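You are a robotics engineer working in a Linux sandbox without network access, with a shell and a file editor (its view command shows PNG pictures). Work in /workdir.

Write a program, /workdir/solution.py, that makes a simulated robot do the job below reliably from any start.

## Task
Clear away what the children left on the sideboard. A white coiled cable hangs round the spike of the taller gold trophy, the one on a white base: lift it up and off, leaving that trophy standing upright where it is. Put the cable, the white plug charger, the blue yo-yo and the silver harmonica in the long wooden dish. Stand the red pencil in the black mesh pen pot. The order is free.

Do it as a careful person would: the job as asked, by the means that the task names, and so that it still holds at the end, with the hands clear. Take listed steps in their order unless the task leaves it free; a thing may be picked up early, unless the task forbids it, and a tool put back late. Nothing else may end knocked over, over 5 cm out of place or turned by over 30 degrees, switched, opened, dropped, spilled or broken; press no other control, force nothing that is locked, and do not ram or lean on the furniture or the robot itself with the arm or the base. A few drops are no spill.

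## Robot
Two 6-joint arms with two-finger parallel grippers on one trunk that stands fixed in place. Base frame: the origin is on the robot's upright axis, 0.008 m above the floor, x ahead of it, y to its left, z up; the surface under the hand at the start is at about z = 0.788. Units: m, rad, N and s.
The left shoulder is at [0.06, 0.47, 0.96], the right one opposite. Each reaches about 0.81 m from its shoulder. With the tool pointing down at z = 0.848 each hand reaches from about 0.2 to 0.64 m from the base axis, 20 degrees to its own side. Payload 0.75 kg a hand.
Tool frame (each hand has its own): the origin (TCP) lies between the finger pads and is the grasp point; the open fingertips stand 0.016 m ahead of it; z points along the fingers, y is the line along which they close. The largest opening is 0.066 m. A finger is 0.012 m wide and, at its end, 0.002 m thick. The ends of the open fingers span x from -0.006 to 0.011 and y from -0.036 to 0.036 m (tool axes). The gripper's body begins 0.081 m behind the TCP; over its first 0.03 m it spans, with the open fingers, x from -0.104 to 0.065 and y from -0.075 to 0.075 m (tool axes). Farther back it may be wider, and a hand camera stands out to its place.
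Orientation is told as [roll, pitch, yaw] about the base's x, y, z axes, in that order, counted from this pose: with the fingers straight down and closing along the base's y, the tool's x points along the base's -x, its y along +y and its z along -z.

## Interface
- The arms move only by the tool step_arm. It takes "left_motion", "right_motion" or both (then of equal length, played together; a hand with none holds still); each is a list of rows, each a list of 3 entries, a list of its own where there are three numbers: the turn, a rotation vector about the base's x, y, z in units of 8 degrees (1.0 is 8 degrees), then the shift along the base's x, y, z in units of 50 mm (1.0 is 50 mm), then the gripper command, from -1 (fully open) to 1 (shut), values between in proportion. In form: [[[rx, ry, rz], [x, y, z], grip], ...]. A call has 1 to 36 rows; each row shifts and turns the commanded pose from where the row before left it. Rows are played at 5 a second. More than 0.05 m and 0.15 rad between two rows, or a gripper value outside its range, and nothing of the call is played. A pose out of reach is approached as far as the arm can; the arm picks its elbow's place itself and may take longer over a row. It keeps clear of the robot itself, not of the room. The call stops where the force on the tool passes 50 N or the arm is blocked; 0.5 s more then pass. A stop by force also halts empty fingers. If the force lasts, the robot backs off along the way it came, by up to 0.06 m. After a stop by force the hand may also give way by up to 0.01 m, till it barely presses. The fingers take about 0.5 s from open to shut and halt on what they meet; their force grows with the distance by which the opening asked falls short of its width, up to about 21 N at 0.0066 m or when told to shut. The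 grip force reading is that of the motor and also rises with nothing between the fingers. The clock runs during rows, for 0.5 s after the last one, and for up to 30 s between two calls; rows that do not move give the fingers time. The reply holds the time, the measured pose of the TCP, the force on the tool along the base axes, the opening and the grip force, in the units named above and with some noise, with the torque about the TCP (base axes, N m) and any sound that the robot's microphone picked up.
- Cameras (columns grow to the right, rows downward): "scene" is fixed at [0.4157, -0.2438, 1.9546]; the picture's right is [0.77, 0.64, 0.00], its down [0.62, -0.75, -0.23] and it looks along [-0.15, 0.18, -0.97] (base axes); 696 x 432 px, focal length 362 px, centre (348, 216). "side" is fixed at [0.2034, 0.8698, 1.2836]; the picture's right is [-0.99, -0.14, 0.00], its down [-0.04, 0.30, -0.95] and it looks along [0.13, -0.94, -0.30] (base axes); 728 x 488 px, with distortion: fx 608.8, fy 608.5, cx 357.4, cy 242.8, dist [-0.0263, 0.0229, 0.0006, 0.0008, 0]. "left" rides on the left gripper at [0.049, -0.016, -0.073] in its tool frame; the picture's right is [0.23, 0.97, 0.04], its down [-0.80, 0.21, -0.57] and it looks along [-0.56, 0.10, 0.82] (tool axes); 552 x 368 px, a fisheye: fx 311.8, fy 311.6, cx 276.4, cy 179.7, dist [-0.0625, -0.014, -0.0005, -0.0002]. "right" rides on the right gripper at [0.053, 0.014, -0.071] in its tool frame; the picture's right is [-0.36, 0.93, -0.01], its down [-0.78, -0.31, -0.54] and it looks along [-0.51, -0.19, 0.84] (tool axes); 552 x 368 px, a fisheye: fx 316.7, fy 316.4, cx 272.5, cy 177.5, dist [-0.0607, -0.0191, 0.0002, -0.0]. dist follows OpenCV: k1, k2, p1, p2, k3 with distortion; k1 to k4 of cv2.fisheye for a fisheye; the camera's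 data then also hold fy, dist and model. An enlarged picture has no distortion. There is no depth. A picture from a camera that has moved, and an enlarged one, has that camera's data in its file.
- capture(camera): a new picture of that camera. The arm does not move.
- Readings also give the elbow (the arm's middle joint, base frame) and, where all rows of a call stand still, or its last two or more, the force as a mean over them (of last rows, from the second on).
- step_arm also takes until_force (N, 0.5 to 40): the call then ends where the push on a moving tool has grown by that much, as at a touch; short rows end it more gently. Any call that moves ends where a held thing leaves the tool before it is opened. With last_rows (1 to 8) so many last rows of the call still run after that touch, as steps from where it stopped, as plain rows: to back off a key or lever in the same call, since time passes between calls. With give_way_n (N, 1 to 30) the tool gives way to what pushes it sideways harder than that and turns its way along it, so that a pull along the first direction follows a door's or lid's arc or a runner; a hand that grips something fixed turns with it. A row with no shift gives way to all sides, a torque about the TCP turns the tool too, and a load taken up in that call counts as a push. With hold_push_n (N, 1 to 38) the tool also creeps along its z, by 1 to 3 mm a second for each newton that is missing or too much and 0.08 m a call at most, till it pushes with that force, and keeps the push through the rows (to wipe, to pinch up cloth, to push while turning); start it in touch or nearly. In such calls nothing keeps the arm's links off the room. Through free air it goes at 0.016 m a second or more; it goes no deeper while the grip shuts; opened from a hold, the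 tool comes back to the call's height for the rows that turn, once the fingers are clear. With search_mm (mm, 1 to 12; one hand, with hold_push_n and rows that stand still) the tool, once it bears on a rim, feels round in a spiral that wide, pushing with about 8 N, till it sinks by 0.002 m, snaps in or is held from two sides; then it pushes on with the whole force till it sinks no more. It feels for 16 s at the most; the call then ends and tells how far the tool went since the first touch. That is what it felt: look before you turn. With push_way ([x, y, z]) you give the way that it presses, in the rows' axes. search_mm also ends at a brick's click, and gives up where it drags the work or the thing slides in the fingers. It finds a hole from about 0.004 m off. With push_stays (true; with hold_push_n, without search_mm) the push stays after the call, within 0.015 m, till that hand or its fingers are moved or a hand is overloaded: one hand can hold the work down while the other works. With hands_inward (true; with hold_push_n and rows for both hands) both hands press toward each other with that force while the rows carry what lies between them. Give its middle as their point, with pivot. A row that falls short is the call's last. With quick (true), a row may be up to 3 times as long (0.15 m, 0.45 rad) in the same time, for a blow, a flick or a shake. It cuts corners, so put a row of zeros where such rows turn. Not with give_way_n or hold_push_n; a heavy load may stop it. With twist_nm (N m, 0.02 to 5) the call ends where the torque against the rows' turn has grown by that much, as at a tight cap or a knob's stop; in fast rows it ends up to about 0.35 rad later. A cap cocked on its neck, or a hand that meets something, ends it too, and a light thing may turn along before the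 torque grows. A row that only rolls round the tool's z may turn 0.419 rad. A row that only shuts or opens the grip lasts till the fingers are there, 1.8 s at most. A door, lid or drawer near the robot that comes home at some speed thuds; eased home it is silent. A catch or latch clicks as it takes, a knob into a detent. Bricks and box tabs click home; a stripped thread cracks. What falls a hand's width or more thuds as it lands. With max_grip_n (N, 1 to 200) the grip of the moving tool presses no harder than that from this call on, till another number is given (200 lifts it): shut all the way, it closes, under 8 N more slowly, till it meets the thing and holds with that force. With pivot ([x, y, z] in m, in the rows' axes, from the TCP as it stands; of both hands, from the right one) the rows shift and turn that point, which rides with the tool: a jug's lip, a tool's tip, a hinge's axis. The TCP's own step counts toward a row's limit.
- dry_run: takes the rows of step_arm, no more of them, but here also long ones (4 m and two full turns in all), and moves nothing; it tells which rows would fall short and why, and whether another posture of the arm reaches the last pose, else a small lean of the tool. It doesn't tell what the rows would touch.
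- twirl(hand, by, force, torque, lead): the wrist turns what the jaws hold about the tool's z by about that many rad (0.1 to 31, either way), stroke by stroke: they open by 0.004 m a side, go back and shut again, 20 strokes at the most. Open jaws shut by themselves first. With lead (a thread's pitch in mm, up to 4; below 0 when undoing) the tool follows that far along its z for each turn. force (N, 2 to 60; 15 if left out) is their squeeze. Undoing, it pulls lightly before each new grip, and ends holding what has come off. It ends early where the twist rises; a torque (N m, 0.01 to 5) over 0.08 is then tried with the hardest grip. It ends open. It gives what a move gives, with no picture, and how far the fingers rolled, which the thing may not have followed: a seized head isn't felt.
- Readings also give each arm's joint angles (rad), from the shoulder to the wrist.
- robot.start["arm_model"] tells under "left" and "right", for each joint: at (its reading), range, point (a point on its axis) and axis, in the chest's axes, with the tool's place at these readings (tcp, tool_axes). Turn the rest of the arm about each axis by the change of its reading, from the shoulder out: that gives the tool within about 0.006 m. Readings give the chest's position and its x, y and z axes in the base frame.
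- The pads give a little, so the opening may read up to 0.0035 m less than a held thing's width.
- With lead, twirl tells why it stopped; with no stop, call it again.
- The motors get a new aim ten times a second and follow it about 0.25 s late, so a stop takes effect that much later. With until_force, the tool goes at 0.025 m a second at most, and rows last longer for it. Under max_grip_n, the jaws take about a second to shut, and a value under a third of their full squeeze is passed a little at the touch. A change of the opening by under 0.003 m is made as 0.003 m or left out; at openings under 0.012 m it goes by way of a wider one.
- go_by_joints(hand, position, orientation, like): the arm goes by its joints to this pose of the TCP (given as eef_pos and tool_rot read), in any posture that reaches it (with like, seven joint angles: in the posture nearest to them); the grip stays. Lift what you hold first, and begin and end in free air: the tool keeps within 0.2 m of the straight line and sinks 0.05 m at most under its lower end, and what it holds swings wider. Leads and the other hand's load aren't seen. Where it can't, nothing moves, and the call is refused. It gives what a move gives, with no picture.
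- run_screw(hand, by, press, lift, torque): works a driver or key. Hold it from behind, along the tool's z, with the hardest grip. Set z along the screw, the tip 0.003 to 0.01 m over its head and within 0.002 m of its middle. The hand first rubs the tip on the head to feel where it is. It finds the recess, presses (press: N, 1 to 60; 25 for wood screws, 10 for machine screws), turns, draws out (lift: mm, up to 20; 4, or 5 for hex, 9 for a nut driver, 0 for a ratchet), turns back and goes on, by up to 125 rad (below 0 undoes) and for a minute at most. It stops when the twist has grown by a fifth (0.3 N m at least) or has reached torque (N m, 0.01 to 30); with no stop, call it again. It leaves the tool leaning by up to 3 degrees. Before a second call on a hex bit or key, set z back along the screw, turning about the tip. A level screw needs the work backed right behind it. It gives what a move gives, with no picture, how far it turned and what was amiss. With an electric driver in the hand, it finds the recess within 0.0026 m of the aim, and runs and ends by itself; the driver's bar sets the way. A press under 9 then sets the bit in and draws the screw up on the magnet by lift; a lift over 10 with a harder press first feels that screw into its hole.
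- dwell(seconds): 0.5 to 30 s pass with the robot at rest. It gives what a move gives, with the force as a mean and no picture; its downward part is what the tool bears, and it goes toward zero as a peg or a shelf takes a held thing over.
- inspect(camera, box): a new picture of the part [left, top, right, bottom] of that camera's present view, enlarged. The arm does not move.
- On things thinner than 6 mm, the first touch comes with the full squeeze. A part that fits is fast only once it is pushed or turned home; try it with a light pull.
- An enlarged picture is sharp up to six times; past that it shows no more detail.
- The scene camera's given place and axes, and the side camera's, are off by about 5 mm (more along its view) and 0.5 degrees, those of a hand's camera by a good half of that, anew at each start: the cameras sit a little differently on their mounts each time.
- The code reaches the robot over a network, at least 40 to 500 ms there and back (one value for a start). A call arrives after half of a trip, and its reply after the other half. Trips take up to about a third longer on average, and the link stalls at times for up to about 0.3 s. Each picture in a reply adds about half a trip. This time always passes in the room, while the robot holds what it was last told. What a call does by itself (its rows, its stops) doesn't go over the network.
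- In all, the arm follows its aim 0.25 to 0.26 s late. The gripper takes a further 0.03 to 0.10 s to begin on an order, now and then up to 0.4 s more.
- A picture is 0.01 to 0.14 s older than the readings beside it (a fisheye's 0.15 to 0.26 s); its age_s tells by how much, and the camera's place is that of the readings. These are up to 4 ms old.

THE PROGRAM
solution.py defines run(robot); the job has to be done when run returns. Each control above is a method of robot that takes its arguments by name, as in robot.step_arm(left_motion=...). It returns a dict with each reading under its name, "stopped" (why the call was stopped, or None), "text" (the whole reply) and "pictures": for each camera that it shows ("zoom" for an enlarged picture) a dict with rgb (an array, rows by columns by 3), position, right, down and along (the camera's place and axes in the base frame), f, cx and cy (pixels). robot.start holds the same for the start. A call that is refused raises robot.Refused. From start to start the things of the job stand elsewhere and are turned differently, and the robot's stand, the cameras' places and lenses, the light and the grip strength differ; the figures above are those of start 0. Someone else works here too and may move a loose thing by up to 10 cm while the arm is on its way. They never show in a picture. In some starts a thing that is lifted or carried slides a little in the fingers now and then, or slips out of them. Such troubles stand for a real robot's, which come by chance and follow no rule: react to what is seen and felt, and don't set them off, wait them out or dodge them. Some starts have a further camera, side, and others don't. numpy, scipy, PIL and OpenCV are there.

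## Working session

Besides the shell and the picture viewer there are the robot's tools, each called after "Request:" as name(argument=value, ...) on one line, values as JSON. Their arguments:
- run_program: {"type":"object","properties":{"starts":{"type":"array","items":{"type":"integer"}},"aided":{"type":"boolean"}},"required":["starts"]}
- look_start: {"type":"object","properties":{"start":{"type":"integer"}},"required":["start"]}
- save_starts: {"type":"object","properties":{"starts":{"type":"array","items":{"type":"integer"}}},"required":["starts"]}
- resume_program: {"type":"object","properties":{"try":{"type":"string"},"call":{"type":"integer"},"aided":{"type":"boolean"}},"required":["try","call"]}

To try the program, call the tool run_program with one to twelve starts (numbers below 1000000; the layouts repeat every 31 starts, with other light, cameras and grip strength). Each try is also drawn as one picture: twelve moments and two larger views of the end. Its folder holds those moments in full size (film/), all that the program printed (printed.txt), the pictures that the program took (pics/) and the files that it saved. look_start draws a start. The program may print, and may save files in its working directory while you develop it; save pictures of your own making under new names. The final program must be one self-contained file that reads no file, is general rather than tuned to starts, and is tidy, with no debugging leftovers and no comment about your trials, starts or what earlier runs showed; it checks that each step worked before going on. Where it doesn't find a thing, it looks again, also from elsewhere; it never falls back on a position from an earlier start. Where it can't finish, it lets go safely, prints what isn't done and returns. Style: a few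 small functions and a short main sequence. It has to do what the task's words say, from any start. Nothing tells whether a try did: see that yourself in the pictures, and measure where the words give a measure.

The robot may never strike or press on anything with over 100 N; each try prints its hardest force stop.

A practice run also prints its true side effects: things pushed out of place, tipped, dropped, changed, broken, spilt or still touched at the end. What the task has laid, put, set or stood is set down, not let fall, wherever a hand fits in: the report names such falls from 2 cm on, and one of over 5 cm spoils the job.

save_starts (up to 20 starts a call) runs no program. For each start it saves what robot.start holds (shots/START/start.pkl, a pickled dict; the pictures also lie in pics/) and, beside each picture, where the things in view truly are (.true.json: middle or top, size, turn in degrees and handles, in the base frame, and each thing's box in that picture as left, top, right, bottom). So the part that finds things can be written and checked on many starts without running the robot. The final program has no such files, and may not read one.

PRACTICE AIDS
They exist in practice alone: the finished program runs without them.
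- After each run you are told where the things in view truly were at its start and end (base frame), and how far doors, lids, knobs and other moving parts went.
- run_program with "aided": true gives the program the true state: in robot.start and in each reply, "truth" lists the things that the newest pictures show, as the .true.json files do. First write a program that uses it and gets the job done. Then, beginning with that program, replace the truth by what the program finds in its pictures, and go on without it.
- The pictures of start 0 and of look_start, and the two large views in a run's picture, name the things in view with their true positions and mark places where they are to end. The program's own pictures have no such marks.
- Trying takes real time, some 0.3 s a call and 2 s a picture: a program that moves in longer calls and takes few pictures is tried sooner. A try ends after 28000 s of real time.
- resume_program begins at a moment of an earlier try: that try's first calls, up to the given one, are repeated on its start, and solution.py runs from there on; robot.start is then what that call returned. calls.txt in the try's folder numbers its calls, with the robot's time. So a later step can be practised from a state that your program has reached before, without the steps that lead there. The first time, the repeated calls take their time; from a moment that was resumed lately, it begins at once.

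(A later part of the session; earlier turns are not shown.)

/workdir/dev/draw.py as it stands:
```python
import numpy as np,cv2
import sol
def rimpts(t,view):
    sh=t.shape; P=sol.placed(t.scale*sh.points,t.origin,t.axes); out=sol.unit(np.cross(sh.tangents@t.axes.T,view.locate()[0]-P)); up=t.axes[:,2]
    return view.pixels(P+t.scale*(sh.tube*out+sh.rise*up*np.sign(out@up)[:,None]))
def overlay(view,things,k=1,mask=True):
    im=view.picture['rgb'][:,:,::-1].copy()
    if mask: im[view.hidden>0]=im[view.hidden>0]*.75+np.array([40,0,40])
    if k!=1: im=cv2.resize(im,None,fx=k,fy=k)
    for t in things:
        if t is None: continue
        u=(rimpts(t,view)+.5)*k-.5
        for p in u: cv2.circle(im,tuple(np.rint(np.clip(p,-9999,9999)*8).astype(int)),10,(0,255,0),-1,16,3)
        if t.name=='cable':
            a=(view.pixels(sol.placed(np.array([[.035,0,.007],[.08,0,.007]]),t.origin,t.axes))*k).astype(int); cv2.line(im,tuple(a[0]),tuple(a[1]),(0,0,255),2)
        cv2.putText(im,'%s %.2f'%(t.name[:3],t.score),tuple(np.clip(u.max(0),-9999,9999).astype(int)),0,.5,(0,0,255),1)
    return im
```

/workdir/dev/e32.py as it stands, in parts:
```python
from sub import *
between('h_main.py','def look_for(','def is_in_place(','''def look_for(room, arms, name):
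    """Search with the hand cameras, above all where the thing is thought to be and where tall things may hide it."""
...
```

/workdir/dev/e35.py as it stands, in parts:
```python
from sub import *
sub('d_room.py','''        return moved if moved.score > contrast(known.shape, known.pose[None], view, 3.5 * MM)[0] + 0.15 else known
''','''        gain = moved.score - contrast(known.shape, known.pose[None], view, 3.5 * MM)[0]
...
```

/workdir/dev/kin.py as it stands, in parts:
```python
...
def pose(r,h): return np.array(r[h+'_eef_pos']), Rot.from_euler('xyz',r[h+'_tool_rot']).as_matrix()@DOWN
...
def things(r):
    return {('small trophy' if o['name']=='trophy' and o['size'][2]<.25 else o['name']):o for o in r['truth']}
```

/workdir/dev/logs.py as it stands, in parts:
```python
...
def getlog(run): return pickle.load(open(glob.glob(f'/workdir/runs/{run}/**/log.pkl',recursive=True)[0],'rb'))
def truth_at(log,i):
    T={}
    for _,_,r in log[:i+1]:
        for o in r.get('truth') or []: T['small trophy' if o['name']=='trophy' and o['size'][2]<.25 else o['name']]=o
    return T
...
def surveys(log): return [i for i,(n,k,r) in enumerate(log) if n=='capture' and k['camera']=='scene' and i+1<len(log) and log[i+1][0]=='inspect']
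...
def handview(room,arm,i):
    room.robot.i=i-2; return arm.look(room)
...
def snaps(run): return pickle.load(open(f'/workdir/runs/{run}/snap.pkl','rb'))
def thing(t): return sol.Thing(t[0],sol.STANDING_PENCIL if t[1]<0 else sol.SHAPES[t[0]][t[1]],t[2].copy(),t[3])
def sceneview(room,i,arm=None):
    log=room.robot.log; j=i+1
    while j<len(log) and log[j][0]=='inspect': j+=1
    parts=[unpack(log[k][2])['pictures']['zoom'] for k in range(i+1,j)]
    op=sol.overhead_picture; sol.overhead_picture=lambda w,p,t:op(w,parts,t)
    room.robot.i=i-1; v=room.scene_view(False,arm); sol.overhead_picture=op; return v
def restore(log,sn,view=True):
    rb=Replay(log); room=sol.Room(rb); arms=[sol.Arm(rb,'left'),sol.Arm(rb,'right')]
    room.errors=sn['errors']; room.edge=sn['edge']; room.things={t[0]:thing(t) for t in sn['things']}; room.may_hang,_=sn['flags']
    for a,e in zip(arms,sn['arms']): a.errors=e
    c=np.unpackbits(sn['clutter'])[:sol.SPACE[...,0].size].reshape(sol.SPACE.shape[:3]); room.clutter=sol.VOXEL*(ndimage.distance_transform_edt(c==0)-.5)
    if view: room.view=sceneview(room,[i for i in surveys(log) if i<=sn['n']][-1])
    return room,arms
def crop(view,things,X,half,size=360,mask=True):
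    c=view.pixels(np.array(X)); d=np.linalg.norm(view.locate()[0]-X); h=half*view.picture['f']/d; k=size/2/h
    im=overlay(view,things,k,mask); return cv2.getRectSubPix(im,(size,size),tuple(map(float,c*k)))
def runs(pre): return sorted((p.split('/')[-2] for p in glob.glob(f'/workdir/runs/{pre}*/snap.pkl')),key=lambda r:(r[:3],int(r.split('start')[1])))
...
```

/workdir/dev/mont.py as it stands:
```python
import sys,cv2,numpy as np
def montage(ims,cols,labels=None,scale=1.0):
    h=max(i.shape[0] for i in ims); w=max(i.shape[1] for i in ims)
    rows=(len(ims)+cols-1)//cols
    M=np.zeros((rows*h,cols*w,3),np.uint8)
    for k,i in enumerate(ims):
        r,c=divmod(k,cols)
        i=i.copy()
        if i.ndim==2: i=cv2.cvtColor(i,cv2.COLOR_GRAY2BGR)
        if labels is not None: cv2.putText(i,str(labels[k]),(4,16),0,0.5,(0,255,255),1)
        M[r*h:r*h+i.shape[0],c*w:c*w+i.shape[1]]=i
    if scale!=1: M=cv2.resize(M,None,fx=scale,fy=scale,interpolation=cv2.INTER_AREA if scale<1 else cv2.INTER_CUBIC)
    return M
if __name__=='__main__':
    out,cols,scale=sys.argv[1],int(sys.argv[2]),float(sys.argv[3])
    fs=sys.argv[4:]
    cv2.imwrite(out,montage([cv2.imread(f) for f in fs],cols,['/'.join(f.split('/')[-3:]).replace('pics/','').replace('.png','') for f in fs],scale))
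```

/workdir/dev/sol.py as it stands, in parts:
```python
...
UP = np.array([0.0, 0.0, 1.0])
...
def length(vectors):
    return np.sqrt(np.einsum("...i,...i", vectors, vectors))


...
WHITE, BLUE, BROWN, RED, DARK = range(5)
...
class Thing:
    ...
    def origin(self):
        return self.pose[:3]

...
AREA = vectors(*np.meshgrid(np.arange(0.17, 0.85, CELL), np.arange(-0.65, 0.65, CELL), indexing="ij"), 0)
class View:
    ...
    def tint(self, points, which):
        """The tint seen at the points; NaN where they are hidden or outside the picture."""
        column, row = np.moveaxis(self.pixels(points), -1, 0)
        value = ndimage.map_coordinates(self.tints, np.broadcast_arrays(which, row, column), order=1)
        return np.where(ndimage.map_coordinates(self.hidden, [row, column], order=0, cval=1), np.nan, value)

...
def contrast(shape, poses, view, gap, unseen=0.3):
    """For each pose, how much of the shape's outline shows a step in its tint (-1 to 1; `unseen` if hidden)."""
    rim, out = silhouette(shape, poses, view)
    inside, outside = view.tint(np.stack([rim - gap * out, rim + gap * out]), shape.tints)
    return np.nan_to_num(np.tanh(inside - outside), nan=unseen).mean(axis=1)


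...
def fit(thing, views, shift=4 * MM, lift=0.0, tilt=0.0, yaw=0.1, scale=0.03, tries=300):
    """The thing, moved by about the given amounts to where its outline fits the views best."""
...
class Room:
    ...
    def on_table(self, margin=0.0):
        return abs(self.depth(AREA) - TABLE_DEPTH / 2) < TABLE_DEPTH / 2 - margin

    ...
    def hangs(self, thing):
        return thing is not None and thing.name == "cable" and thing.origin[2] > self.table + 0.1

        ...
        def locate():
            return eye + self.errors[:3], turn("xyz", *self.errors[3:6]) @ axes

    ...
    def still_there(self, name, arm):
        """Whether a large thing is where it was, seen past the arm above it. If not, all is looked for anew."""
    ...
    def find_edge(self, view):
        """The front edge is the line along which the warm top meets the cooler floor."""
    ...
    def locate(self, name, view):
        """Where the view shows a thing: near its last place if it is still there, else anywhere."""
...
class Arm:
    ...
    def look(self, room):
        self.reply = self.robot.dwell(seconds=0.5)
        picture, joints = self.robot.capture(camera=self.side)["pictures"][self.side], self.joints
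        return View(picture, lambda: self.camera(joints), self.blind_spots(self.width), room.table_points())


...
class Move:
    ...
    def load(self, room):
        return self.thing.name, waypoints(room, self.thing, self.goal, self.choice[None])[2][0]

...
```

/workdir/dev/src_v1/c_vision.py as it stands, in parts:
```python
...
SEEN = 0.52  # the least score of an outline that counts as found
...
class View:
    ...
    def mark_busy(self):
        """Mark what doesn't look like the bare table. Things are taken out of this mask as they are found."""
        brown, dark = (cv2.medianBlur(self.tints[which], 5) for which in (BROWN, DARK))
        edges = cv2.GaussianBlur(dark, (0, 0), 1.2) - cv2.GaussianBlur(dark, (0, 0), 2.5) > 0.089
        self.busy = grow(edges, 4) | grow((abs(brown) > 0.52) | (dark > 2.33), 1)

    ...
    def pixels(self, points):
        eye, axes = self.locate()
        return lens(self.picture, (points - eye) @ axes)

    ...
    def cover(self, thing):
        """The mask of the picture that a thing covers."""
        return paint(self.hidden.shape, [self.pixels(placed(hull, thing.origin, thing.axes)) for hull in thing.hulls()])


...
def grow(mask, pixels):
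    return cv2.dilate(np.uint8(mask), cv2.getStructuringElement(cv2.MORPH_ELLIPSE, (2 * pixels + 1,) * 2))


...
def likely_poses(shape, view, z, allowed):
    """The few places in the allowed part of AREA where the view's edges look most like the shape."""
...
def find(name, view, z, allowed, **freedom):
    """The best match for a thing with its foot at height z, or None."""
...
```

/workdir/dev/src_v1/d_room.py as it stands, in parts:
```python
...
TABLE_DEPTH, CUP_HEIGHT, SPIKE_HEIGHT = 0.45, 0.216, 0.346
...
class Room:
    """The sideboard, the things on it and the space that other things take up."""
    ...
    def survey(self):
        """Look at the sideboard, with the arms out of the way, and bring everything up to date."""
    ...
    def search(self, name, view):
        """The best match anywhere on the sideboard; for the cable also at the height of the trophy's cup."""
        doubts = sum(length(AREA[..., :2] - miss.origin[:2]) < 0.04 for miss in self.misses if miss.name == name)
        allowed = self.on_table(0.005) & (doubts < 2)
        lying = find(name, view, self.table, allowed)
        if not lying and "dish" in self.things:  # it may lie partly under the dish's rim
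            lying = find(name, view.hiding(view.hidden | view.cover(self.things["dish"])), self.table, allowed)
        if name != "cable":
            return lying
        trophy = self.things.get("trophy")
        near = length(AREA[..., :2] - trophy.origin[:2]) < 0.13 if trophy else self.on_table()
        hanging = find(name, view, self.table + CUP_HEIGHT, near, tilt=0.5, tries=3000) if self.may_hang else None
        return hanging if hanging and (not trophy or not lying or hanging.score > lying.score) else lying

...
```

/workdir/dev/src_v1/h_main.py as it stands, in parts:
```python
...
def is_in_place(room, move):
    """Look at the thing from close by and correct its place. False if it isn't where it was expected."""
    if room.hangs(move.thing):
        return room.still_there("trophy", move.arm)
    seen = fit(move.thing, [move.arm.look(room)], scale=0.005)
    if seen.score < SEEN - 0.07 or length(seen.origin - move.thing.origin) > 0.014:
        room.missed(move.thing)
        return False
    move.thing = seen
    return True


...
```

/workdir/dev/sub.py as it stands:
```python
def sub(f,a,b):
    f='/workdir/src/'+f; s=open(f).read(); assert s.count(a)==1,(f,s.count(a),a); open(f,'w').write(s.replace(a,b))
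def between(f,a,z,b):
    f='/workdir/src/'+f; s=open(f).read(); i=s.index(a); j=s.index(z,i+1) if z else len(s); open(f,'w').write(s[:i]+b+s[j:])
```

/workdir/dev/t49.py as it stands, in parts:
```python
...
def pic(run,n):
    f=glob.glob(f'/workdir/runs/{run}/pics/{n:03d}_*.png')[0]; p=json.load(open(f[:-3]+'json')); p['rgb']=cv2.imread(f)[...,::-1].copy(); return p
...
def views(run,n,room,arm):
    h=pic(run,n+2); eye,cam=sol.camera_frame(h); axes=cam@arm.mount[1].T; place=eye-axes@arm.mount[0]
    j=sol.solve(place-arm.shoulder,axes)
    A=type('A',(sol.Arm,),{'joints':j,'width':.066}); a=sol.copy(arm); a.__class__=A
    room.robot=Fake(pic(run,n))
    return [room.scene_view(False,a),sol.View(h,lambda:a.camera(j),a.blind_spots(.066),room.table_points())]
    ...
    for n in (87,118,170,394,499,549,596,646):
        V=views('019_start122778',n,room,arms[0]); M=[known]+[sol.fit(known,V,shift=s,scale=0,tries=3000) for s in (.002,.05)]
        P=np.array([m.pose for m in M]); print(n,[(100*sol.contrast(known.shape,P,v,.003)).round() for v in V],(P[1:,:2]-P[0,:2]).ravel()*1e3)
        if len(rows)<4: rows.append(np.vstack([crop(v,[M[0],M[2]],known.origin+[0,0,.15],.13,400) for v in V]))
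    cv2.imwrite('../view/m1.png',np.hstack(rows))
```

View /workdir/view/m1.png

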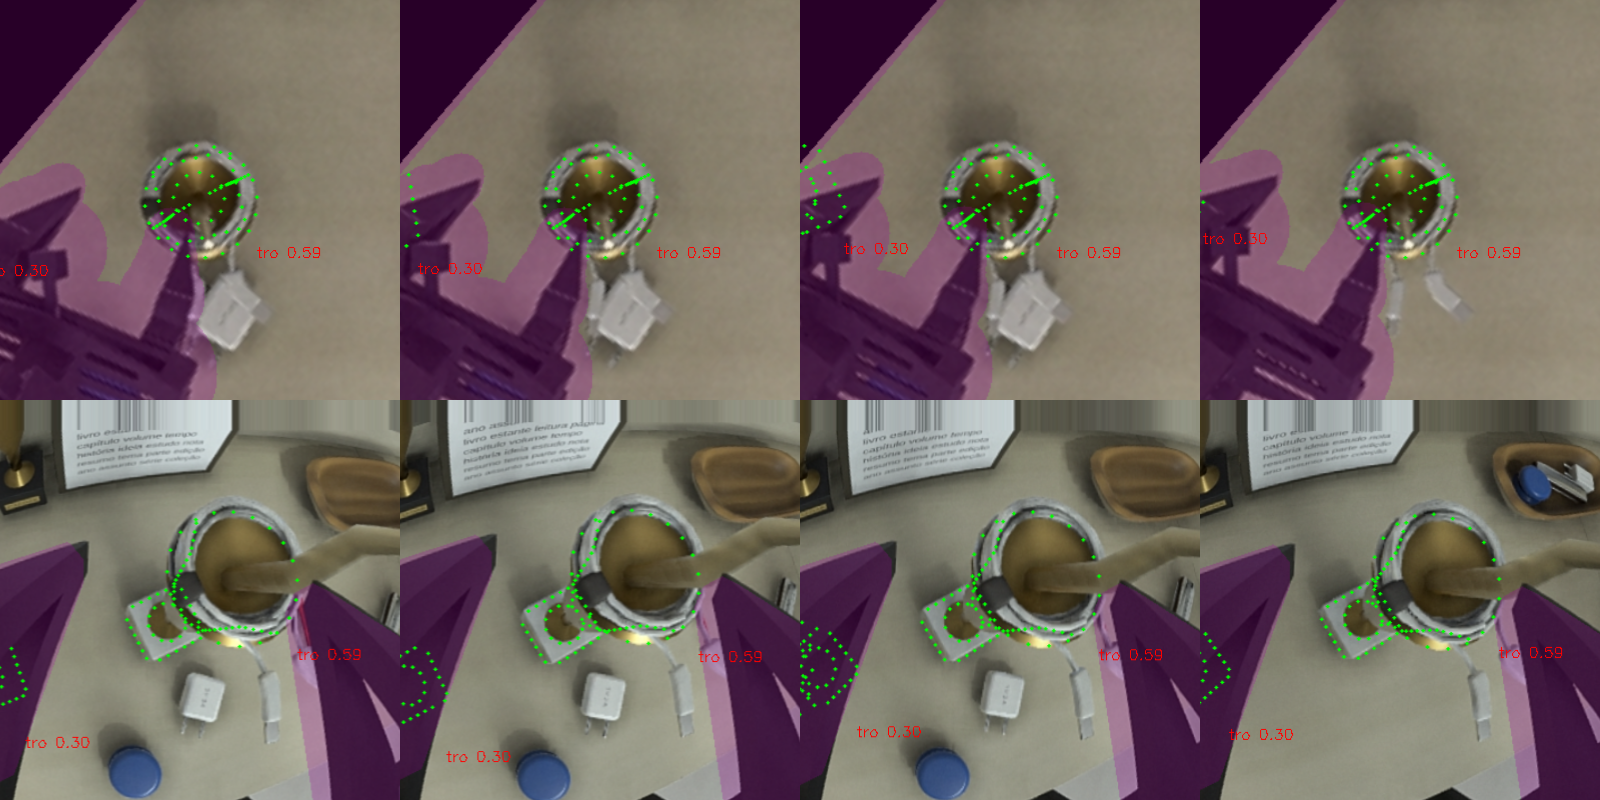

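```bash
cd /workdir/dev; grep -n "^SEEN" ../src/*.py; cat > t50.py <<'E'
from logs import *
import t49
out=[]
def measure(tag,room,name,V,known,cable):
    M=[known]+[sol.fit(known,V,shift=s,scale=0,tries=3000) for s in (.002,.05)]; P=np.array([m.pose for m in M])
    r=dict(tag=tag,name=name,sc=sum(sol.contrast(known.shape,P,v,.003) for v in V)-[0,.1,.25],shift=sol.length(P[:,:2]-P[0,:2]))
    if cable:
        s=sol.fit(cable,V[1:],scale=.005); r['coil']=(s.score,sol.length(s.origin-cable.origin)); r['false']=[]
        for k in range(12):
            a=np.random.uniform(0,7); d=np.random.uniform(.015,.1); c=sol.replace(cable,pose=cable.pose+np.r_[d*np.cos(a),d*np.sin(a),np.zeros(5)])
            s=sol.fit(c,V[1:],scale=.005); r['false'].append((s.score,sol.length(s.origin-c.origin),d))
    out.append(r)
for run in [r for p in sys.argv[2:] for r in runs(p)]:
    log=getlog(run); S=snaps(run)
    for k,sn in enumerate(S):
        if sn['tag']!='still' or log[sn['n']][0]!='capture' or log[sn['n']][1]['camera']=='scene': continue
        side,t,goal,ch,c=[s for s in S[:k] if s['tag']=='move'][-1]['move']; room,arms=restore(log,sn,False); arm=arms[side=='right']; i=sn['n']
        arm.reply=log[i-1][2]; V=[sceneview(room,i-2,arm),handview(room,arm,i)]; name='trophy' if goal=='table' else goal
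        measure(run,room,name,V,room.things[name],thing(t) if name=='trophy' else None)
        if run.startswith('020') and name=='trophy':
            for n in (87,118,170,394,499,549,596,646): measure('019_%d'%n,room,name,t49.views('019_start122778',n,room,arm),room.things[name],thing(t))
pickle.dump(out,open(sys.argv[1],'wb'))
E
(python3 t50.py a.pkl 013 015 020 & python3 t50.py b.pkl 014 017; wait); cat > t51.py <<'E'
import pickle,numpy as np
np.set_printoptions(precision=2,suppress=True,linewidth=200)
R=pickle.load(open('a.pkl','rb'))+pickle.load(open('b.pkl','rb'))
for name in('dish','pen pot','trophy'):
    A=[r for r in R if r['name']==name]; stay=lambda r:max(r['sc'][r['shift']<.008]); go=lambda r:max([.35,*r['sc'][r['shift']>=.008]])
    print(name,len(A),'least margins',np.sort([stay(r)-go(r) for r in A])[:14])
for r in sorted(A,key=lambda r:stay(r)-go(r))[:18]: print(r['tag'],r['sc'],r['shift']*1e3,'coil %.2f %.1f'%(r['coil'][0],r['coil'][1]*1e3))
print('coil scores',np.sort([r['coil'][0] for r in A])); print('coil shifts',np.sort([r['coil'][1]*1e3 for r in A])[-12:])
F=np.array([f for r in A for f in r['false']]); G=F[F[:,1]<.008]; print('displaced',len(F),G[np.argsort(-G[:,0])[:8]]*[1,1e3,1e3])
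E
python3 t51.py
```

```text
../src/c_vision.py:3:SEEN = 0.52  # the least score of an outline that counts as found
dish 192 least margins [0.23 0.3  0.32 0.32 0.35 0.35 0.36 0.39 0.4  0.4  0.4  0.41 0.41 0.44]
pen pot 48 least margins [0.19 0.2  0.23 0.24 0.25 0.27 0.27 0.28 0.3  0.32 0.37 0.38 0.38 0.39]
trophy 57 least margins [-0.13 -0.12 -0.1  -0.09 -0.09 -0.09 -0.07 -0.03 -0.03  0.    0.05  0.06  0.09  0.1 ]
020_start122778 [0.24 0.38 0.35] [  0.    10.9  168.22] coil 0.76 2.8
019_394 [0.23 0.27 0.35] [  0.     8.43 170.72] coil 0.76 2.7
019_170 [0.25 0.25 0.35] [  0.     4.87 152.8 ] coil 0.74 2.5
019_499 [0.26 0.32 0.35] [  0.     9.63 153.01] coil 0.79 2.0
019_549 [0.23 0.26 0.35] [  0.    4.6 167.9] coil 0.73 2.1
019_118 [0.26 0.31 0.35] [  0.     9.39 167.19] coil 0.75 0.9
019_596 [0.28 0.29 0.35] [  0.     9.18 144.42] coil 0.77 1.9
013_start71 [0.32 0.32 0.27] [ 0.    7.25 87.45] coil 0.71 1.3
019_646 [0.21 0.32 0.35] [  0.     7.28 178.97] coil 0.79 1.8
019_87 [0.2  0.35 0.35] [  0.     7.2  169.42] coil 0.78 1.9
017_start37228 [0.4  0.29 0.25] [ 0.    2.51 15.4 ] coil 0.78 2.7
017_start34127 [0.58 0.51 0.52] [  0.     1.62 153.04] coil 0.76 0.4
014_start139 [0.58 0.53 0.49] [ 0.    3.9  96.08] coil 0.78 1.6
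017_start24818 [0.45 0.38 0.23] [0.   1.07 1.05] coil 0.74 4.0
015_start777777 [0.46 0.47 0.35] [  0.     5.   107.61] coil 0.69 0.3
013_start80 [0.48 0.46 0.19] [0.   3.65 0.96] coil 0.78 2.8
015_start146 [0.49 0.45 0.25] [0.   5.9  6.74] coil 0.55 1.2
013_start38 [0.57 0.51 0.43] [  0.     2.52 102.67] coil 0.60 2.2
coil scores [0.3  0.4  0.5  0.51 0.53 0.54 0.54 0.55 0.55 0.57 0.59 0.59 0.59 0.6  0.6  0.61 0.61 0.61 0.63 0.63 0.63 0.63 0.64 0.64 0.64 0.65 0.66 0.66 0.68 0.69 0.7  0.7  0.71 0.71 0.71 0.72 0.72 0.73 0.74
 0.74 0.74 0.75 0.75 0.76 0.76 0.76 0.77 0.77 0.78 0.78 0.78 0.78 0.78 0.79 0.79 0.8  0.81]
coil shifts [ 2.73  2.75  2.76  2.79  2.86  2.86  2.92  3.1   3.27  4.01  5.31 11.01]
displaced 684 [[ 0.38  7.55 65.23]
 [ 0.35  5.19 57.84]
 [ 0.35  4.97 55.29]
 [ 0.35  7.78 61.37]
 [ 0.34  1.39 57.4 ]
 [ 0.33  4.78 66.56]
 [ 0.33  5.22 73.12]
 [ 0.32  5.33 66.77]]
```

```bash
cd /workdir/dev; cat > e38.py <<'E'
from sub import *
sub('h_main.py','''    if room.hangs(move.thing):
        return room.still_there("trophy", move.arm)
    seen = fit(move.thing, [move.arm.look(room)], scale=0.005)
    if seen.score < SEEN - 0.07 or length(seen.origin - move.thing.origin) > 0.014:
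''','''    seen = fit(move.thing, [move.arm.look(room)], scale=0.005)
    shift = length(seen.origin - move.thing.origin) if seen.score > SEEN - 0.07 else np.inf
    if room.hangs(move.thing):  # from here the coil may be partly out of the picture; then the trophy tells
        return shift < 0.008 or room.still_there("trophy", move.arm)
    if shift > 0.014:
''')
E
python3 e38.py; ./build.sh; cat > t52.py <<'E'
from logs import *
n=0
for run in [r for p in sys.argv[1:] for r in runs(p)]:
    log=getlog(run); S=[s for s in snaps(run) if s['tag']=='survey' and not s['flags'][0]]
    room,arms=restore(log,S[0]); v=room.view; v.mark_busy(); room.find_edge(v)
    for k in('dish','pen pot'): v.busy&=~sol.grow(v.cover(room.things[k]),9)
    v.hidden|=v.cover(room.things['pen pot'])|sol.grow(v.cover(room.things['cable']),15); n+=1
    h=sol.find('cable',v,room.table+sol.CUP_HEIGHT,room.on_table(),tilt=.5,tries=3000)
    if h: print(run,'false',h.score,h.origin*1e3,flush=True)
print(n,'surveys')
E
(python3 t52.py 013 015 & python3 t52.py 014 017; wait); grep -n "^def find" -A22 ../src/c_vision.py
```

```text
013_start57 false 0.5503611 [ 433.5  196.9 1008.9]
013_start79 false 0.5514092 [ 553.5  265.  1014.9]
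014_start144 false 0.5963689 [ 523.5  305.  1007.2]
013_start96 false 0.54070354 [ 391.2  132.9 1016. ]
015_start999001 false 0.5679915 [ 425.4  211.  1011.7]
24 surveys
017_start37228 false 0.52715105 [ 543.7   49.1 1001.9]
24 surveys
168:def find(name, view, z, allowed, **freedom):
169-    """The best match for a thing with its foot at height z, or None."""
170-    best, least = None, SEEN
171-    for shape in SHAPES[name]:
172-        matches = [fit(Thing(name, shape, pose), [view], **freedom) for pose in likely_poses(shape, view, z, allowed)]
173-        if name in ("pencil", "charger"):
174-            matches += [fit(match.turned(angle), [view], yaw=0.03)
175-                        for match in matches for angle in (0, np.pi) if match.score > least - 0.1]
176-        for match in matches:
177-            if merit(match, view) > least:
178-                best, least = match, merit(match, view)
179-        least += 0.12 if best else 0.05
180-    return best
181-
182-
183-def aim_plugs(cable, views, either_way_up):
184-    """The cable, turned to its plugs: they show white beside the coil, a quarter turn on from its black strap."""
185-    angles, radii = np.meshgrid(np.radians(np.arange(0, 360, 3)), np.r_[28, 31, 44:70:3])
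186-    rings = cable.scale * MM * vectors(radii * np.cos(angles), radii * np.sin(angles), 8)
187-    white, dark, brown = np.nan_to_num([[view.tint(placed(rings, cable.origin, cable.axes), tint) for view in views]
188-                                        for tint in (WHITE, DARK, BROWN)])
189-    strap = ndimage.gaussian_filter1d((dark - excess(brown)).clip(0, 2)[:, :2].mean(axis=(0, 1)), 3, mode="wrap")
190-    plugs = ndimage.gaussian_filter1d((white - dark).clip(0, 2)[:, 2:].mean(axis=(0, 1)), 7, mode="wrap")
```

```bash
cd /workdir/dev; cat > t53.py <<'E'
from logs import *
n=0
for run in [r for p in sys.argv[1:] for r in runs(p)]:
    log=getlog(run); S=[s for s in snaps(run) if s['tag']=='survey' and not s['flags'][0]]
    for sn in (S[0],S[2],S[-1]):
        room,arms=restore(log,sn); v=room.view; v.mark_busy(); room.find_edge(v)
        for k in('dish','pen pot'): v.busy&=~sol.grow(v.cover(room.things[k]),9)
        v.hidden|=v.cover(room.things['pen pot'])|sol.grow(v.cover(room.things['cable']),15); n+=1
        far=sol.length(sol.AREA[...,:2]-room.things['trophy'].origin[:2])>.13
        h=sol.find('cable',v,room.table+sol.CUP_HEIGHT,room.on_table()&far,tilt=.5,tries=3000)
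        if h: print(run,'false %.2f'%h.score,h.origin*1e3,'from trophy %.0f'%(sol.length(h.origin[:2]-room.things['trophy'].origin[:2])*1e3),flush=True)
print(n,'surveys')
E
(python3 t53.py 013 015 & python3 t53.py 014 017; wait)
```

```text
72 surveys
72 surveys
```

```bash
cd /workdir/dev; cat > e39.py <<'E'
from sub import *
sub('d_room.py','< 0.13 if trophy else self.on_table()','< 0.13 if trophy and lying else self.on_table()')
E
grep -q "if trophy and lying" ../src/d_room.py || python3 e39.py; ./build.sh final; diff final_v2.py ../solution.py; cat > t54.py <<'E'
from logs import *
E=[]
for run in [r for p in sys.argv[1:] for r in runs(p)]:
    log=getlog(run); S=snaps(run); k=[s['tag'] for s in S].index('move'); sn=[s for s in S[:k] if s['tag']=='survey'][-1]
    room,arms=restore(log,sn); true=room.things['trophy'].origin.copy(); a=np.random.uniform(0,7)
    room.things['trophy'].pose[:2]+=.18*np.array([np.cos(a),np.sin(a)]); del room.things['cable']
    survey(room,[i for i in surveys(log) if i<=sn['n']][-1])
    E.append(round(1e3*sol.length(room.things['trophy'].origin-true)) if room.hangs(room.things.get('cable')) else run)
print(E)
E
(python3 t54.py 013 015 020 & python3 t54.py 014 017; wait)
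```

```text
583c583
<         near = length(AREA[..., :2] - trophy.origin[:2]) < 0.13 if trophy else self.on_table()
---
>         near = length(AREA[..., :2] - trophy.origin[:2]) < 0.13 if trophy and lying else self.on_table()
1274,1275d1273
<     if room.hangs(move.thing):
<         return room.still_there("trophy", move.arm)
1277c1275,1278
<     if seen.score < SEEN - 0.07 or length(seen.origin - move.thing.origin) > 0.014:
---
>     shift = length(seen.origin - move.thing.origin) if seen.score > SEEN - 0.07 else np.inf
>     if room.hangs(move.thing):  # from here the coil may be partly out of the picture; then the trophy tells
>         return shift < 0.008 or room.still_there("trophy", move.arm)
>     if shift > 0.014:
[0, '014_start126', '014_start129', '014_start134', 0, 0, '014_start139', '014_start140', 0, '014_start144', 0, '014_start151', 0, 1, 0, 0, 0, 0, 0, 12, 0, 0, '017_start34127', '017_start37228']
[0, 0, 0, 2, 0, 0, 0, 0, 0, '013_start90', 0, 0, 0, 0, 0, 0, 0, 0, '015_start154', 0, '015_start271828', 0, '015_start777777', 4, '020_start122778']
```

```bash
cd /workdir/dev; cat > t55.py <<'E'
from logs import *
D={'hangs':[],'lies':[]}
for run in [r for p in sys.argv[1:] for r in runs(p)]:
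    log=getlog(run); S=snaps(run); k=[s['tag'] for s in S].index('move')
    for tag,sn in(('hangs',[s for s in S[:k] if s['tag']=='survey'][-1]),('lies',[s for s in S if s['tag']=='survey' and not s['flags'][0]][0])):
        room,arms=restore(log,sn); v=room.view; v.mark_busy(); room.find_edge(v)
        for n in('dish','pen pot'): v.busy&=~sol.grow(v.cover(room.things[n]),9)
        v.hidden|=v.cover(room.things['pen pot'])
        h=sol.find('cable',v,room.table+sol.CUP_HEIGHT,room.on_table(),tilt=.5,tries=3000); l=sol.find('cable',v,room.table,room.on_table(.005))
        D[tag].append((round(100*h.score) if h else 0,round(100*l.score) if l else 0))
print('hangs (h,l)',sorted(D['hangs'],key=lambda p:p[0]-p[1])[:10]); print('lies (h,l)',sorted(D['lies'],key=lambda p:p[1]-p[0])[:10])
E
(python3 t55.py 013 015 020 & python3 t55.py 014 017; wait)
```

```text
hangs (h,l) [(87, 68), (84, 59), (88, 62), (81, 53), (87, 58), (86, 55), (86, 53), (90, 55), (95, 53), (59, 0)]
lies (h,l) [(55, 0), (91, 77), (88, 75), (93, 81), (87, 75), (89, 81), (88, 80), (90, 83), (93, 86), (88, 82)]
hangs (h,l) [(84, 59), (91, 65), (83, 53), (93, 56), (95, 55), (70, 0), (71, 0), (73, 0), (74, 0), (77, 0)]
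lies (h,l) [(89, 71), (94, 79), (89, 75), (83, 71), (87, 75), (92, 81), (89, 78), (89, 79), (95, 85), (93, 85)]
```

```bash
cd /workdir/dev; cat > t55.py <<'E'
from logs import *
D={'hangs':[],'lies':[]}
for run in [r for p in sys.argv[2:] for r in runs(p)]:
    log=getlog(run); S=snaps(run); k=[s['tag'] for s in S].index('move')
    for tag,sn in(('hangs',[s for s in S[:k] if s['tag']=='survey'][-1]),('lies',[s for s in S if s['tag']=='survey' and not s['flags'][0]][0])):
        room,arms=restore(log,sn); v=room.view; v.mark_busy(); room.find_edge(v)
        for n in('dish','pen pot'): v.busy&=~sol.grow(v.cover(room.things[n]),9)
        v.hidden|=v.cover(room.things['pen pot'])
        h=sol.find('cable',v,room.table+sol.CUP_HEIGHT,room.on_table(),tilt=.5,tries=3000); l=sol.find('cable',v,room.table,room.on_table(.005))
        f=lambda m:[m.score,sol.contrast(m.shape,m.pose[None],v,.0012)[0],m.scale,sol.length(m.origin[:2]-room.things['trophy'].origin[:2])] if m else [0,0,np.nan,np.nan]
        D[tag].append(f(h)+f(l))
        if tag=='lies' and not l: print(run,'lying not found; known score %.2f'%room.things['cable'].score,room.things['cable'].pose[3:5])
pickle.dump(D,open(sys.argv[1],'wb'))
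E
(python3 t55.py a.pkl 013 015 020 & python3 t55.py b.pkl 014 017; wait); python3 - <<'E'
import pickle,numpy as np
np.set_printoptions(precision=3,suppress=True,linewidth=200)
a,b=(pickle.load(open(f,'rb')) for f in('a.pkl','b.pkl'))
for k in a:
    X=np.array(a[k]+b[k]); q=lambda x:np.nanpercentile(x,[0,3,10,50,90,97,100])
    print(k,'\n diff',q(X[:,0]-X[:,4]),'\n sharp',q(X[:,1]-X[:,5]),'\n hscale',q(X[:,2]),'\n lscale',q(X[:,6]),'\n dist',q(X[:,3]),'\n lscore',q(X[:,4]))
E
```

```text
017_start24818 lying not found; known score 0.64 [0. 0.]
hangs 
 diff [0.187 0.246 0.275 0.769 0.876 0.889 0.942] 
 sharp [0.2   0.226 0.3   0.695 0.829 0.856 0.881] 
 hscale [0.912 0.948 0.964 1.034 1.085 1.09  1.09 ] 
 lscale [0.928 0.929 0.931 1.069 1.09  1.09  1.09 ] 
 dist [0.002 0.002 0.003 0.009 0.02  0.024 0.064] 
 lscore [0.    0.    0.    0.    0.584 0.635 0.683]
lies 
 diff [-0.81  -0.308 -0.18   0.042  0.139  0.164  0.551] 
 sharp [-0.682 -0.237 -0.159  0.047  0.192  0.23   0.445] 
 hscale [0.91  0.91  0.91  0.91  0.925 0.951 0.956] 
 lscale [0.919 0.927 0.952 1.01  1.075 1.09  1.09 ] 
 dist [0.054 0.144 0.175 0.317 0.468 0.541 0.562] 
 lscore [0.    0.692 0.739 0.81  0.87  0.905 0.926]
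```

```bash
cd /workdir/dev; cat > e40.py <<'E'
from sub import *
between('d_room.py','''        if name != "cable":
            return lying
        trophy = self.things.get("trophy")''','''    def recognise''','''        if name != "cable" or not self.may_hang:
            return lying
        hanging = find(name, view, self.table + CUP_HEIGHT, self.on_table(), tilt=0.5, tries=3000)
        if hanging and "trophy" in self.things:  # from above, a lying coil looks much like a hanging one
            elsewhere = length((hanging.origin - self.things["trophy"].origin)[:2]) > 0.04
            return hanging if hanging.score > (lying.score if lying else SEEN) + 0.2 * elsewhere else lying
        return hanging or lying

''')
E
grep -q "elsewhere = " ../src/d_room.py || python3 e40.py; ./build.sh final; cat > t56.py <<'E'
from logs import *
E=[];L=[]
for run in [r for p in sys.argv[1:] for r in runs(p)]:
    log=getlog(run); S=snaps(run); k=[s['tag'] for s in S].index('move')
    for out,sn,d in((E,[s for s in S[:k] if s['tag']=='survey'][-1],.18),(L,[s for s in S if s['tag']=='survey' and not s['flags'][0]][0],0)):
        room,arms=restore(log,sn); true=room.things['trophy'].origin.copy(); c=room.things.pop('cable'); a=np.random.uniform(0,7)
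        room.things['trophy'].pose[:2]+=d*np.array([np.cos(a),np.sin(a)]); room.may_hang=True
        survey(room,[i for i in surveys(log) if i<=sn['n']][-1]); n=room.things.get('cable')
        e=round(1e3*max(sol.length(room.things['trophy'].origin-true),sol.length(n.origin-c.origin))) if n else None
        if e is None or e>8: out.append((run,e))
print('misplaced trophy, bad:',E); print('fallen cable, bad:',L)
E
(python3 t56.py 013 015 020 & python3 t56.py 014 017; wait); python3 - <<'E'
import pickle,numpy as np
from logs import runs
for f,P in(('a.pkl',('013','015','020')),('b.pkl',('014','017'))):
    for r,x in zip([r for p in P for r in runs(p)],pickle.load(open(f,'rb'))['hangs']):
        if x[0]<.75 or x[3]>.03: print(r,np.round(x[:4],3).tolist())
E
```

```text
misplaced trophy, bad: [('017_start24818', None), ('017_start34127', 240)]
fallen cable, bad: [('017_start24818', None)]
misplaced trophy, bad: [('013_start52', None), ('013_start71', 25), ('015_start147', None)]
fallen cable, bad: []
013_start52 [0.734, 0.553, 1.036, 0.012]
015_start147 [0.713, 0.732, 1.051, 0.008]
015_start153 [0.738, 0.695, 1.083, 0.004]
015_start50001 [0.695, 0.612, 1.074, 0.009]
017_start6200 [0.744, 0.673, 0.956, 0.013]
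017_start21717 [0.733, 0.721, 1.087, 0.007]
017_start24818 [0.592, 0.511, 0.912, 0.064]
017_start31024 [0.716, 0.567, 1.06, 0.023]
```

```bash
cd /workdir/dev; grep -E "SURVEY|calibrate|study|MISSED" ../runs/017_start24818/notes.txt | cut -c1-130 | head -8; cat > v33.py <<'E'
from logs import *
run='017_start24818'; log=getlog(run); S=snaps(run); k=[s['tag'] for s in S].index('move'); ims=[]
for sn in([s for s in S[:k] if s['tag']=='survey'][-1],[s for s in S if s['tag']=='survey' and not s['flags'][0]][0]):
    room,arms=restore(log,sn); v=room.view; c=room.things['cable']; v.mark_busy(); room.find_edge(v)
    ims.append(crop(v,[c],c.origin,.11,330)); p=v.pixels(c.origin); h=int(.11*v.picture['f']/np.linalg.norm(v.locate()[0]-c.origin))
    w=cv2.getRectSubPix(np.float32(v.tints[sol.WHITE]),(2*h,2*h),tuple(map(float,p))); ims.append(cv2.cvtColor(cv2.resize(np.uint8(np.clip(w*80+80,0,255)),(330,330)),cv2.COLOR_GRAY2BGR))
    z=room.table+sol.CUP_HEIGHT*room.hangs(c); print(c.score,[((q[:2]-c.origin[:2])*1e3).round().tolist() for q in sol.likely_poses(c.shape,v,z,room.on_table())])
cv2.imwrite('../view/m1.png',np.hstack(ims))
E
python3 v33.py; sed -n '144,166p' ../src/c_vision.py
```

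```text
[9 12.7] SURVEY  |dish 0.89 5 -4 |pen  0.74 5 -3 |cabl 0.58 33 45 |trop 0.25 0 2 |yo-y 0.91 5 -4 |penc 0.90 5 -4 |harm 0.97 5 -2 |
[54 118.3] SURVEY  |dish 0.90 3 -2 |pen  0.75 3 -2 |cabl 0.64 12 1 |trop 0.26 -5 -12 |yo-y 0.91 -1 -1 |penc 0.90 2 -2 |harm 0.97 2
[54 118.3] calibrate True cpu 37.7
[65 183.6] study_trophy True cpu 3.1
[98 249.4] SURVEY  |dish 0.90 3 -2 |pen  0.75 3 -2 |cabl 0.64 -2 10 |trop 0.47 -0 -2 |yo-y 0.91 -1 -1 |penc 0.72 5 -2 |harm 0.97 2
[128 303.4] SURVEY  |dish 0.90 3 -1 |pen  0.75 3 -2 |cabl* 0.97 7 12 |trop 0.47 -0 -2 |yo-y 0.91 -1 -1 |penc 0.90 2 -2 |harm 0.97 
[159 372.5] SURVEY  |dish 0.90 3 -1 |pen  0.75 3 -2 |cabl* 0.72 10 11 |trop 0.47 -0 -2 |yo-y* 0.89 2 -3 |penc 0.90 2 -2 |harm 0.97
[188 428.5] SURVEY  |dish 0.90 3 -2 |pen  0.75 3 -2 |cabl* 0.78 8 13 |trop 0.47 -0 -2 |yo-y* 0.90 2 -2 |penc 0.90 2 -2 |harm 0.97 
0.6441955 [[-1.0, -0.0], [26.0, 45.0], [-51.0, 25.0], [-94.0, 110.0], [-24.0, 62.0], [-24.0, 50.0]]
0.63778317 [[-4.0, 1.0], [-52.0, 168.0], [91.0, 96.0], [46.0, -32.0], [33.0, 101.0], [3.0, -59.0]]
def likely_poses(shape, view, z, allowed):
    """The few places in the allowed part of AREA where the view's edges look most like the shape."""
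    main = (shape.tints == shape.tints[0]) & (shape.points[:, 2] == shape.points[0, 2])
    left, top, width, height = cv2.boundingRect(cv2.dilate(np.uint8(allowed), np.ones((61, 61))))
    part = np.s_[top:top + height + 2, left:left + width + 2]
    area, allowed, count = AREA[part], allowed[part], 6 if allowed.mean() > 0.03 else 2
    tint = view.tint(area + UP * (z + shape.points[0, 2]), shape.tints[0]).astype(np.float32)
    slopes = np.nan_to_num([cv2.Sobel(tint, -1, i, 1 - i, ksize=5) / 48 for i in (0, 1)])
    slopes /= np.sqrt(1 + (slopes ** 2).sum(axis=0))
    scores = []
    for attitude in shape.attitudes:
        axes = turn("xyz", *attitude)
        out = unit(np.cross(shape.tangents[main] @ axes.T, UP))
        cells = np.rint((shape.points[main] * [1, 1, 0] @ axes.T + shape.tube[main] * out) / CELL).astype(int)[:, :2]
        reach = abs(cells).max()
        kernel = np.zeros((2 * reach + 1, 2 * reach + 1, 3), np.float32)
        np.add.at(kernel, tuple((cells + reach).T), -out)
        scores.append(sum(cv2.filter2D(slopes[i], -1, kernel[..., i]) for i in (0, 1)))
    best = np.max(scores, axis=0) * allowed
    peaks = np.argwhere((best == ndimage.maximum_filter(best, 9)) & (best > 0))
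    for i, j in sorted(peaks, key=lambda cell: -best[tuple(cell)])[:count]:
        yield np.r_[area[i, j, :2], z, shape.attitudes[np.argmax([score[i, j] for score in scores])], 1]
```

View /workdir/view/m1.png

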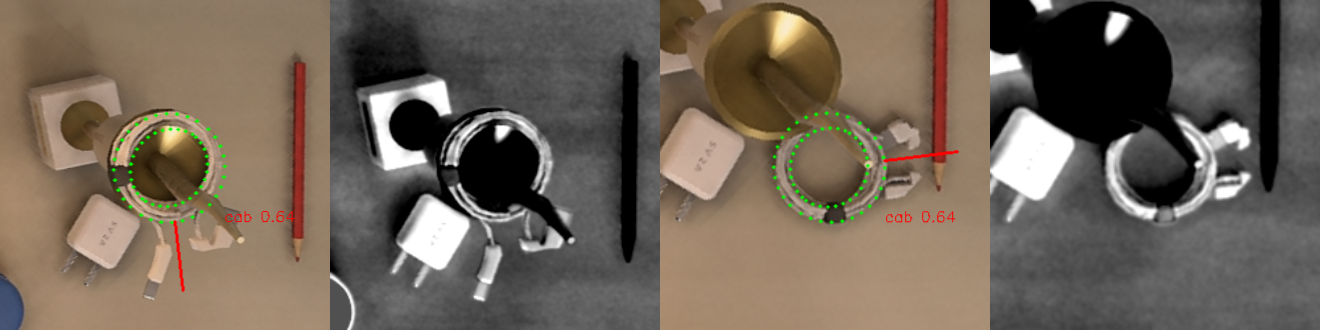

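```bash
cd /workdir/dev; grep -n "^CELL\|^AREA" ../src/*.py; cat > t57.py <<'E'
from logs import *
H=[];L=[]
def gold(room,v,th):
    return cv2.blur(np.float32(v.tint(sol.AREA+sol.UP*(room.table+sol.CUP_HEIGHT),sol.BROWN)>th),(19,19))
def at(room,v,g,p):
    eye=v.locate()[0]; q=eye+(p-eye)*(room.table+sol.CUP_HEIGHT-eye[2])/(p-eye)[2]; return g.flat[sol.length(sol.AREA[...,:2]-q[:2]).argmin()]
for run in [r for p in sys.argv[1:] for r in runs(p)]:
    log=getlog(run); S=snaps(run); k=[s['tag'] for s in S].index('move')
    for out,sn in((H,S[k]),(L,[s for s in S if s['tag']=='survey' and not s['flags'][0]][0])):
        room,arms=restore(log,sn); v=room.view; G=[gold(room,v,th) for th in(.4,.6,.8)]; out.append([at(room,v,g,room.things['cable'].origin) for g in G])
        if run=='017_start24818' and out is H: print('false ring',[at(room,v,g,room.things['cable'].origin+[.026,.045,0]) for g in G],'true',H[-1])
np.set_printoptions(precision=2); print('hanging least\n',np.sort(H,axis=0)[:6].T); print('lying most\n',np.sort(L,axis=0)[-6:].T)
E
python3 t57.py 013 014 015 017 020
```

```text
../src/c_vision.py:4:CELL = 2.5 * MM
../src/c_vision.py:5:AREA = vectors(*np.meshgrid(np.arange(0.17, 0.85, CELL), np.arange(-0.65, 0.65, CELL), indexing="ij"), 0)
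false ring [np.float32(0.3933518), np.float32(0.3130194), np.float32(0.28531855)] true [np.float32(0.767313), np.float32(0.7479224), np.float32(0.72853184)]
hanging least
 [[0.51 0.51 0.55 0.57 0.6  0.6 ]
 [0.48 0.5  0.51 0.52 0.56 0.58]
 [0.45 0.46 0.48 0.48 0.52 0.55]]
lying most
 [[0.02 0.02 0.03 0.06 0.06 0.23]
 [0.   0.   0.01 0.02 0.02 0.17]
 [0.   0.   0.   0.01 0.02 0.11]]
```

```bash
cd /workdir/dev; cat > e41.py <<'E'
from sub import *
between('d_room.py','''        hanging = find(name, view, self.table + CUP_HEIGHT''','''    def recognise''','''        height = self.table + CUP_HEIGHT  # up there, the gold cup shows through the coil
        gold = cv2.blur(np.float32(view.tint(AREA + UP * height, BROWN) > 0.6), (19, 19)) > 0.4
        hanging = find(name, view, height, self.on_table() & gold, tilt=0.5, tries=3000)
        return max(filter(None, (lying, hanging)), key=lambda match: match.score, default=None)

''')
E
grep -q "gold = " ../src/d_room.py || python3 e41.py; ./build.sh final; cat > t58.py <<'E'
from logs import *
import t49,os,re
TR={}
for run in runs('01'):
    T=truth_at(getlog(run),10); TR[int(run[9:])%31]=np.array(T['trophy']['centre'][:2])
class Rb:
    def __init__(s,run): s.run=run; s.F=sorted(os.path.basename(f) for f in glob.glob(f'/workdir/runs/{run}/pics/*.png'))
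    def capture(s,camera):
        i=[k for k,f in enumerate(s.F[:-1]) if 'scene' in f and 'zoom' in s.F[k+1]][0]; s.parts=[]
        for f in s.F[i+1:]:
            if 'zoom' not in f: break
            s.parts.append(t49.pic(s.run,int(f[:3])))
        return {'pictures':{'scene':t49.pic(s.run,int(s.F[i][:3]))}}
sol.Room.enlargements=lambda s,w:s.robot.parts
out=[]
for run in sorted(os.path.basename(p) for pre in sys.argv[1:] for p in glob.glob(f'/workdir/runs/{pre}*')):
    if int(run[9:])%31 not in TR: continue
    try: room=sol.Room(Rb(run)); room.survey()
    except IndexError: continue
    c=room.things.get('cable'); ok=room.hangs(c)
    out.append((round(1e3*sol.length(c.origin[:2]-TR[int(run[9:])%31])) if ok else 999,run,round(float(c.score),2) if c else 0,8-len(room.things)))
print(len(out),'worst',sorted(out)[-5:],'missing',[o for o in out if o[3]])
E
(python3 t56.py 013 015 020 & python3 t56.py 014 017; wait); python3 - <<'E'
from logs import *
run='020_start122778'; log=getlog(run); room,_=restore(log,snaps(run)[0])
print('empty area ->',end=' '); print(sol.find('cable',room.view,1.0,room.on_table()&False))
E
```

```text
misplaced trophy, bad: [('017_start24818', None)]
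fallen cable, bad: [('017_start24818', None)]
misplaced trophy, bad: []
fallen cable, bad: []
empty area -> None
```

```bash
cd /workdir/dev; (python3 t58.py 010 012 013 015 018 & python3 t58.py 011 014 017 019; wait)
```

```text
37 worst [(21, '017_start18611', 0.77, 0), (21, '019_start131275', 0.82, 0), (25, '014_start125', 0.74, 0), (28, '017_start31024', 0.74, 0), (35, '014_start138', 0.74, 0)] missing [(15, '011_start16', 0.63, 1)]
60 worst [(25, '010_start24', 0.79, 0), (27, '018_start71316', 0.82, 0), (28, '012_start48', 0.71, 0), (28, '015_start154', 0.84, 0), (30, '018_start40301', 0.78, 0)] missing []
```

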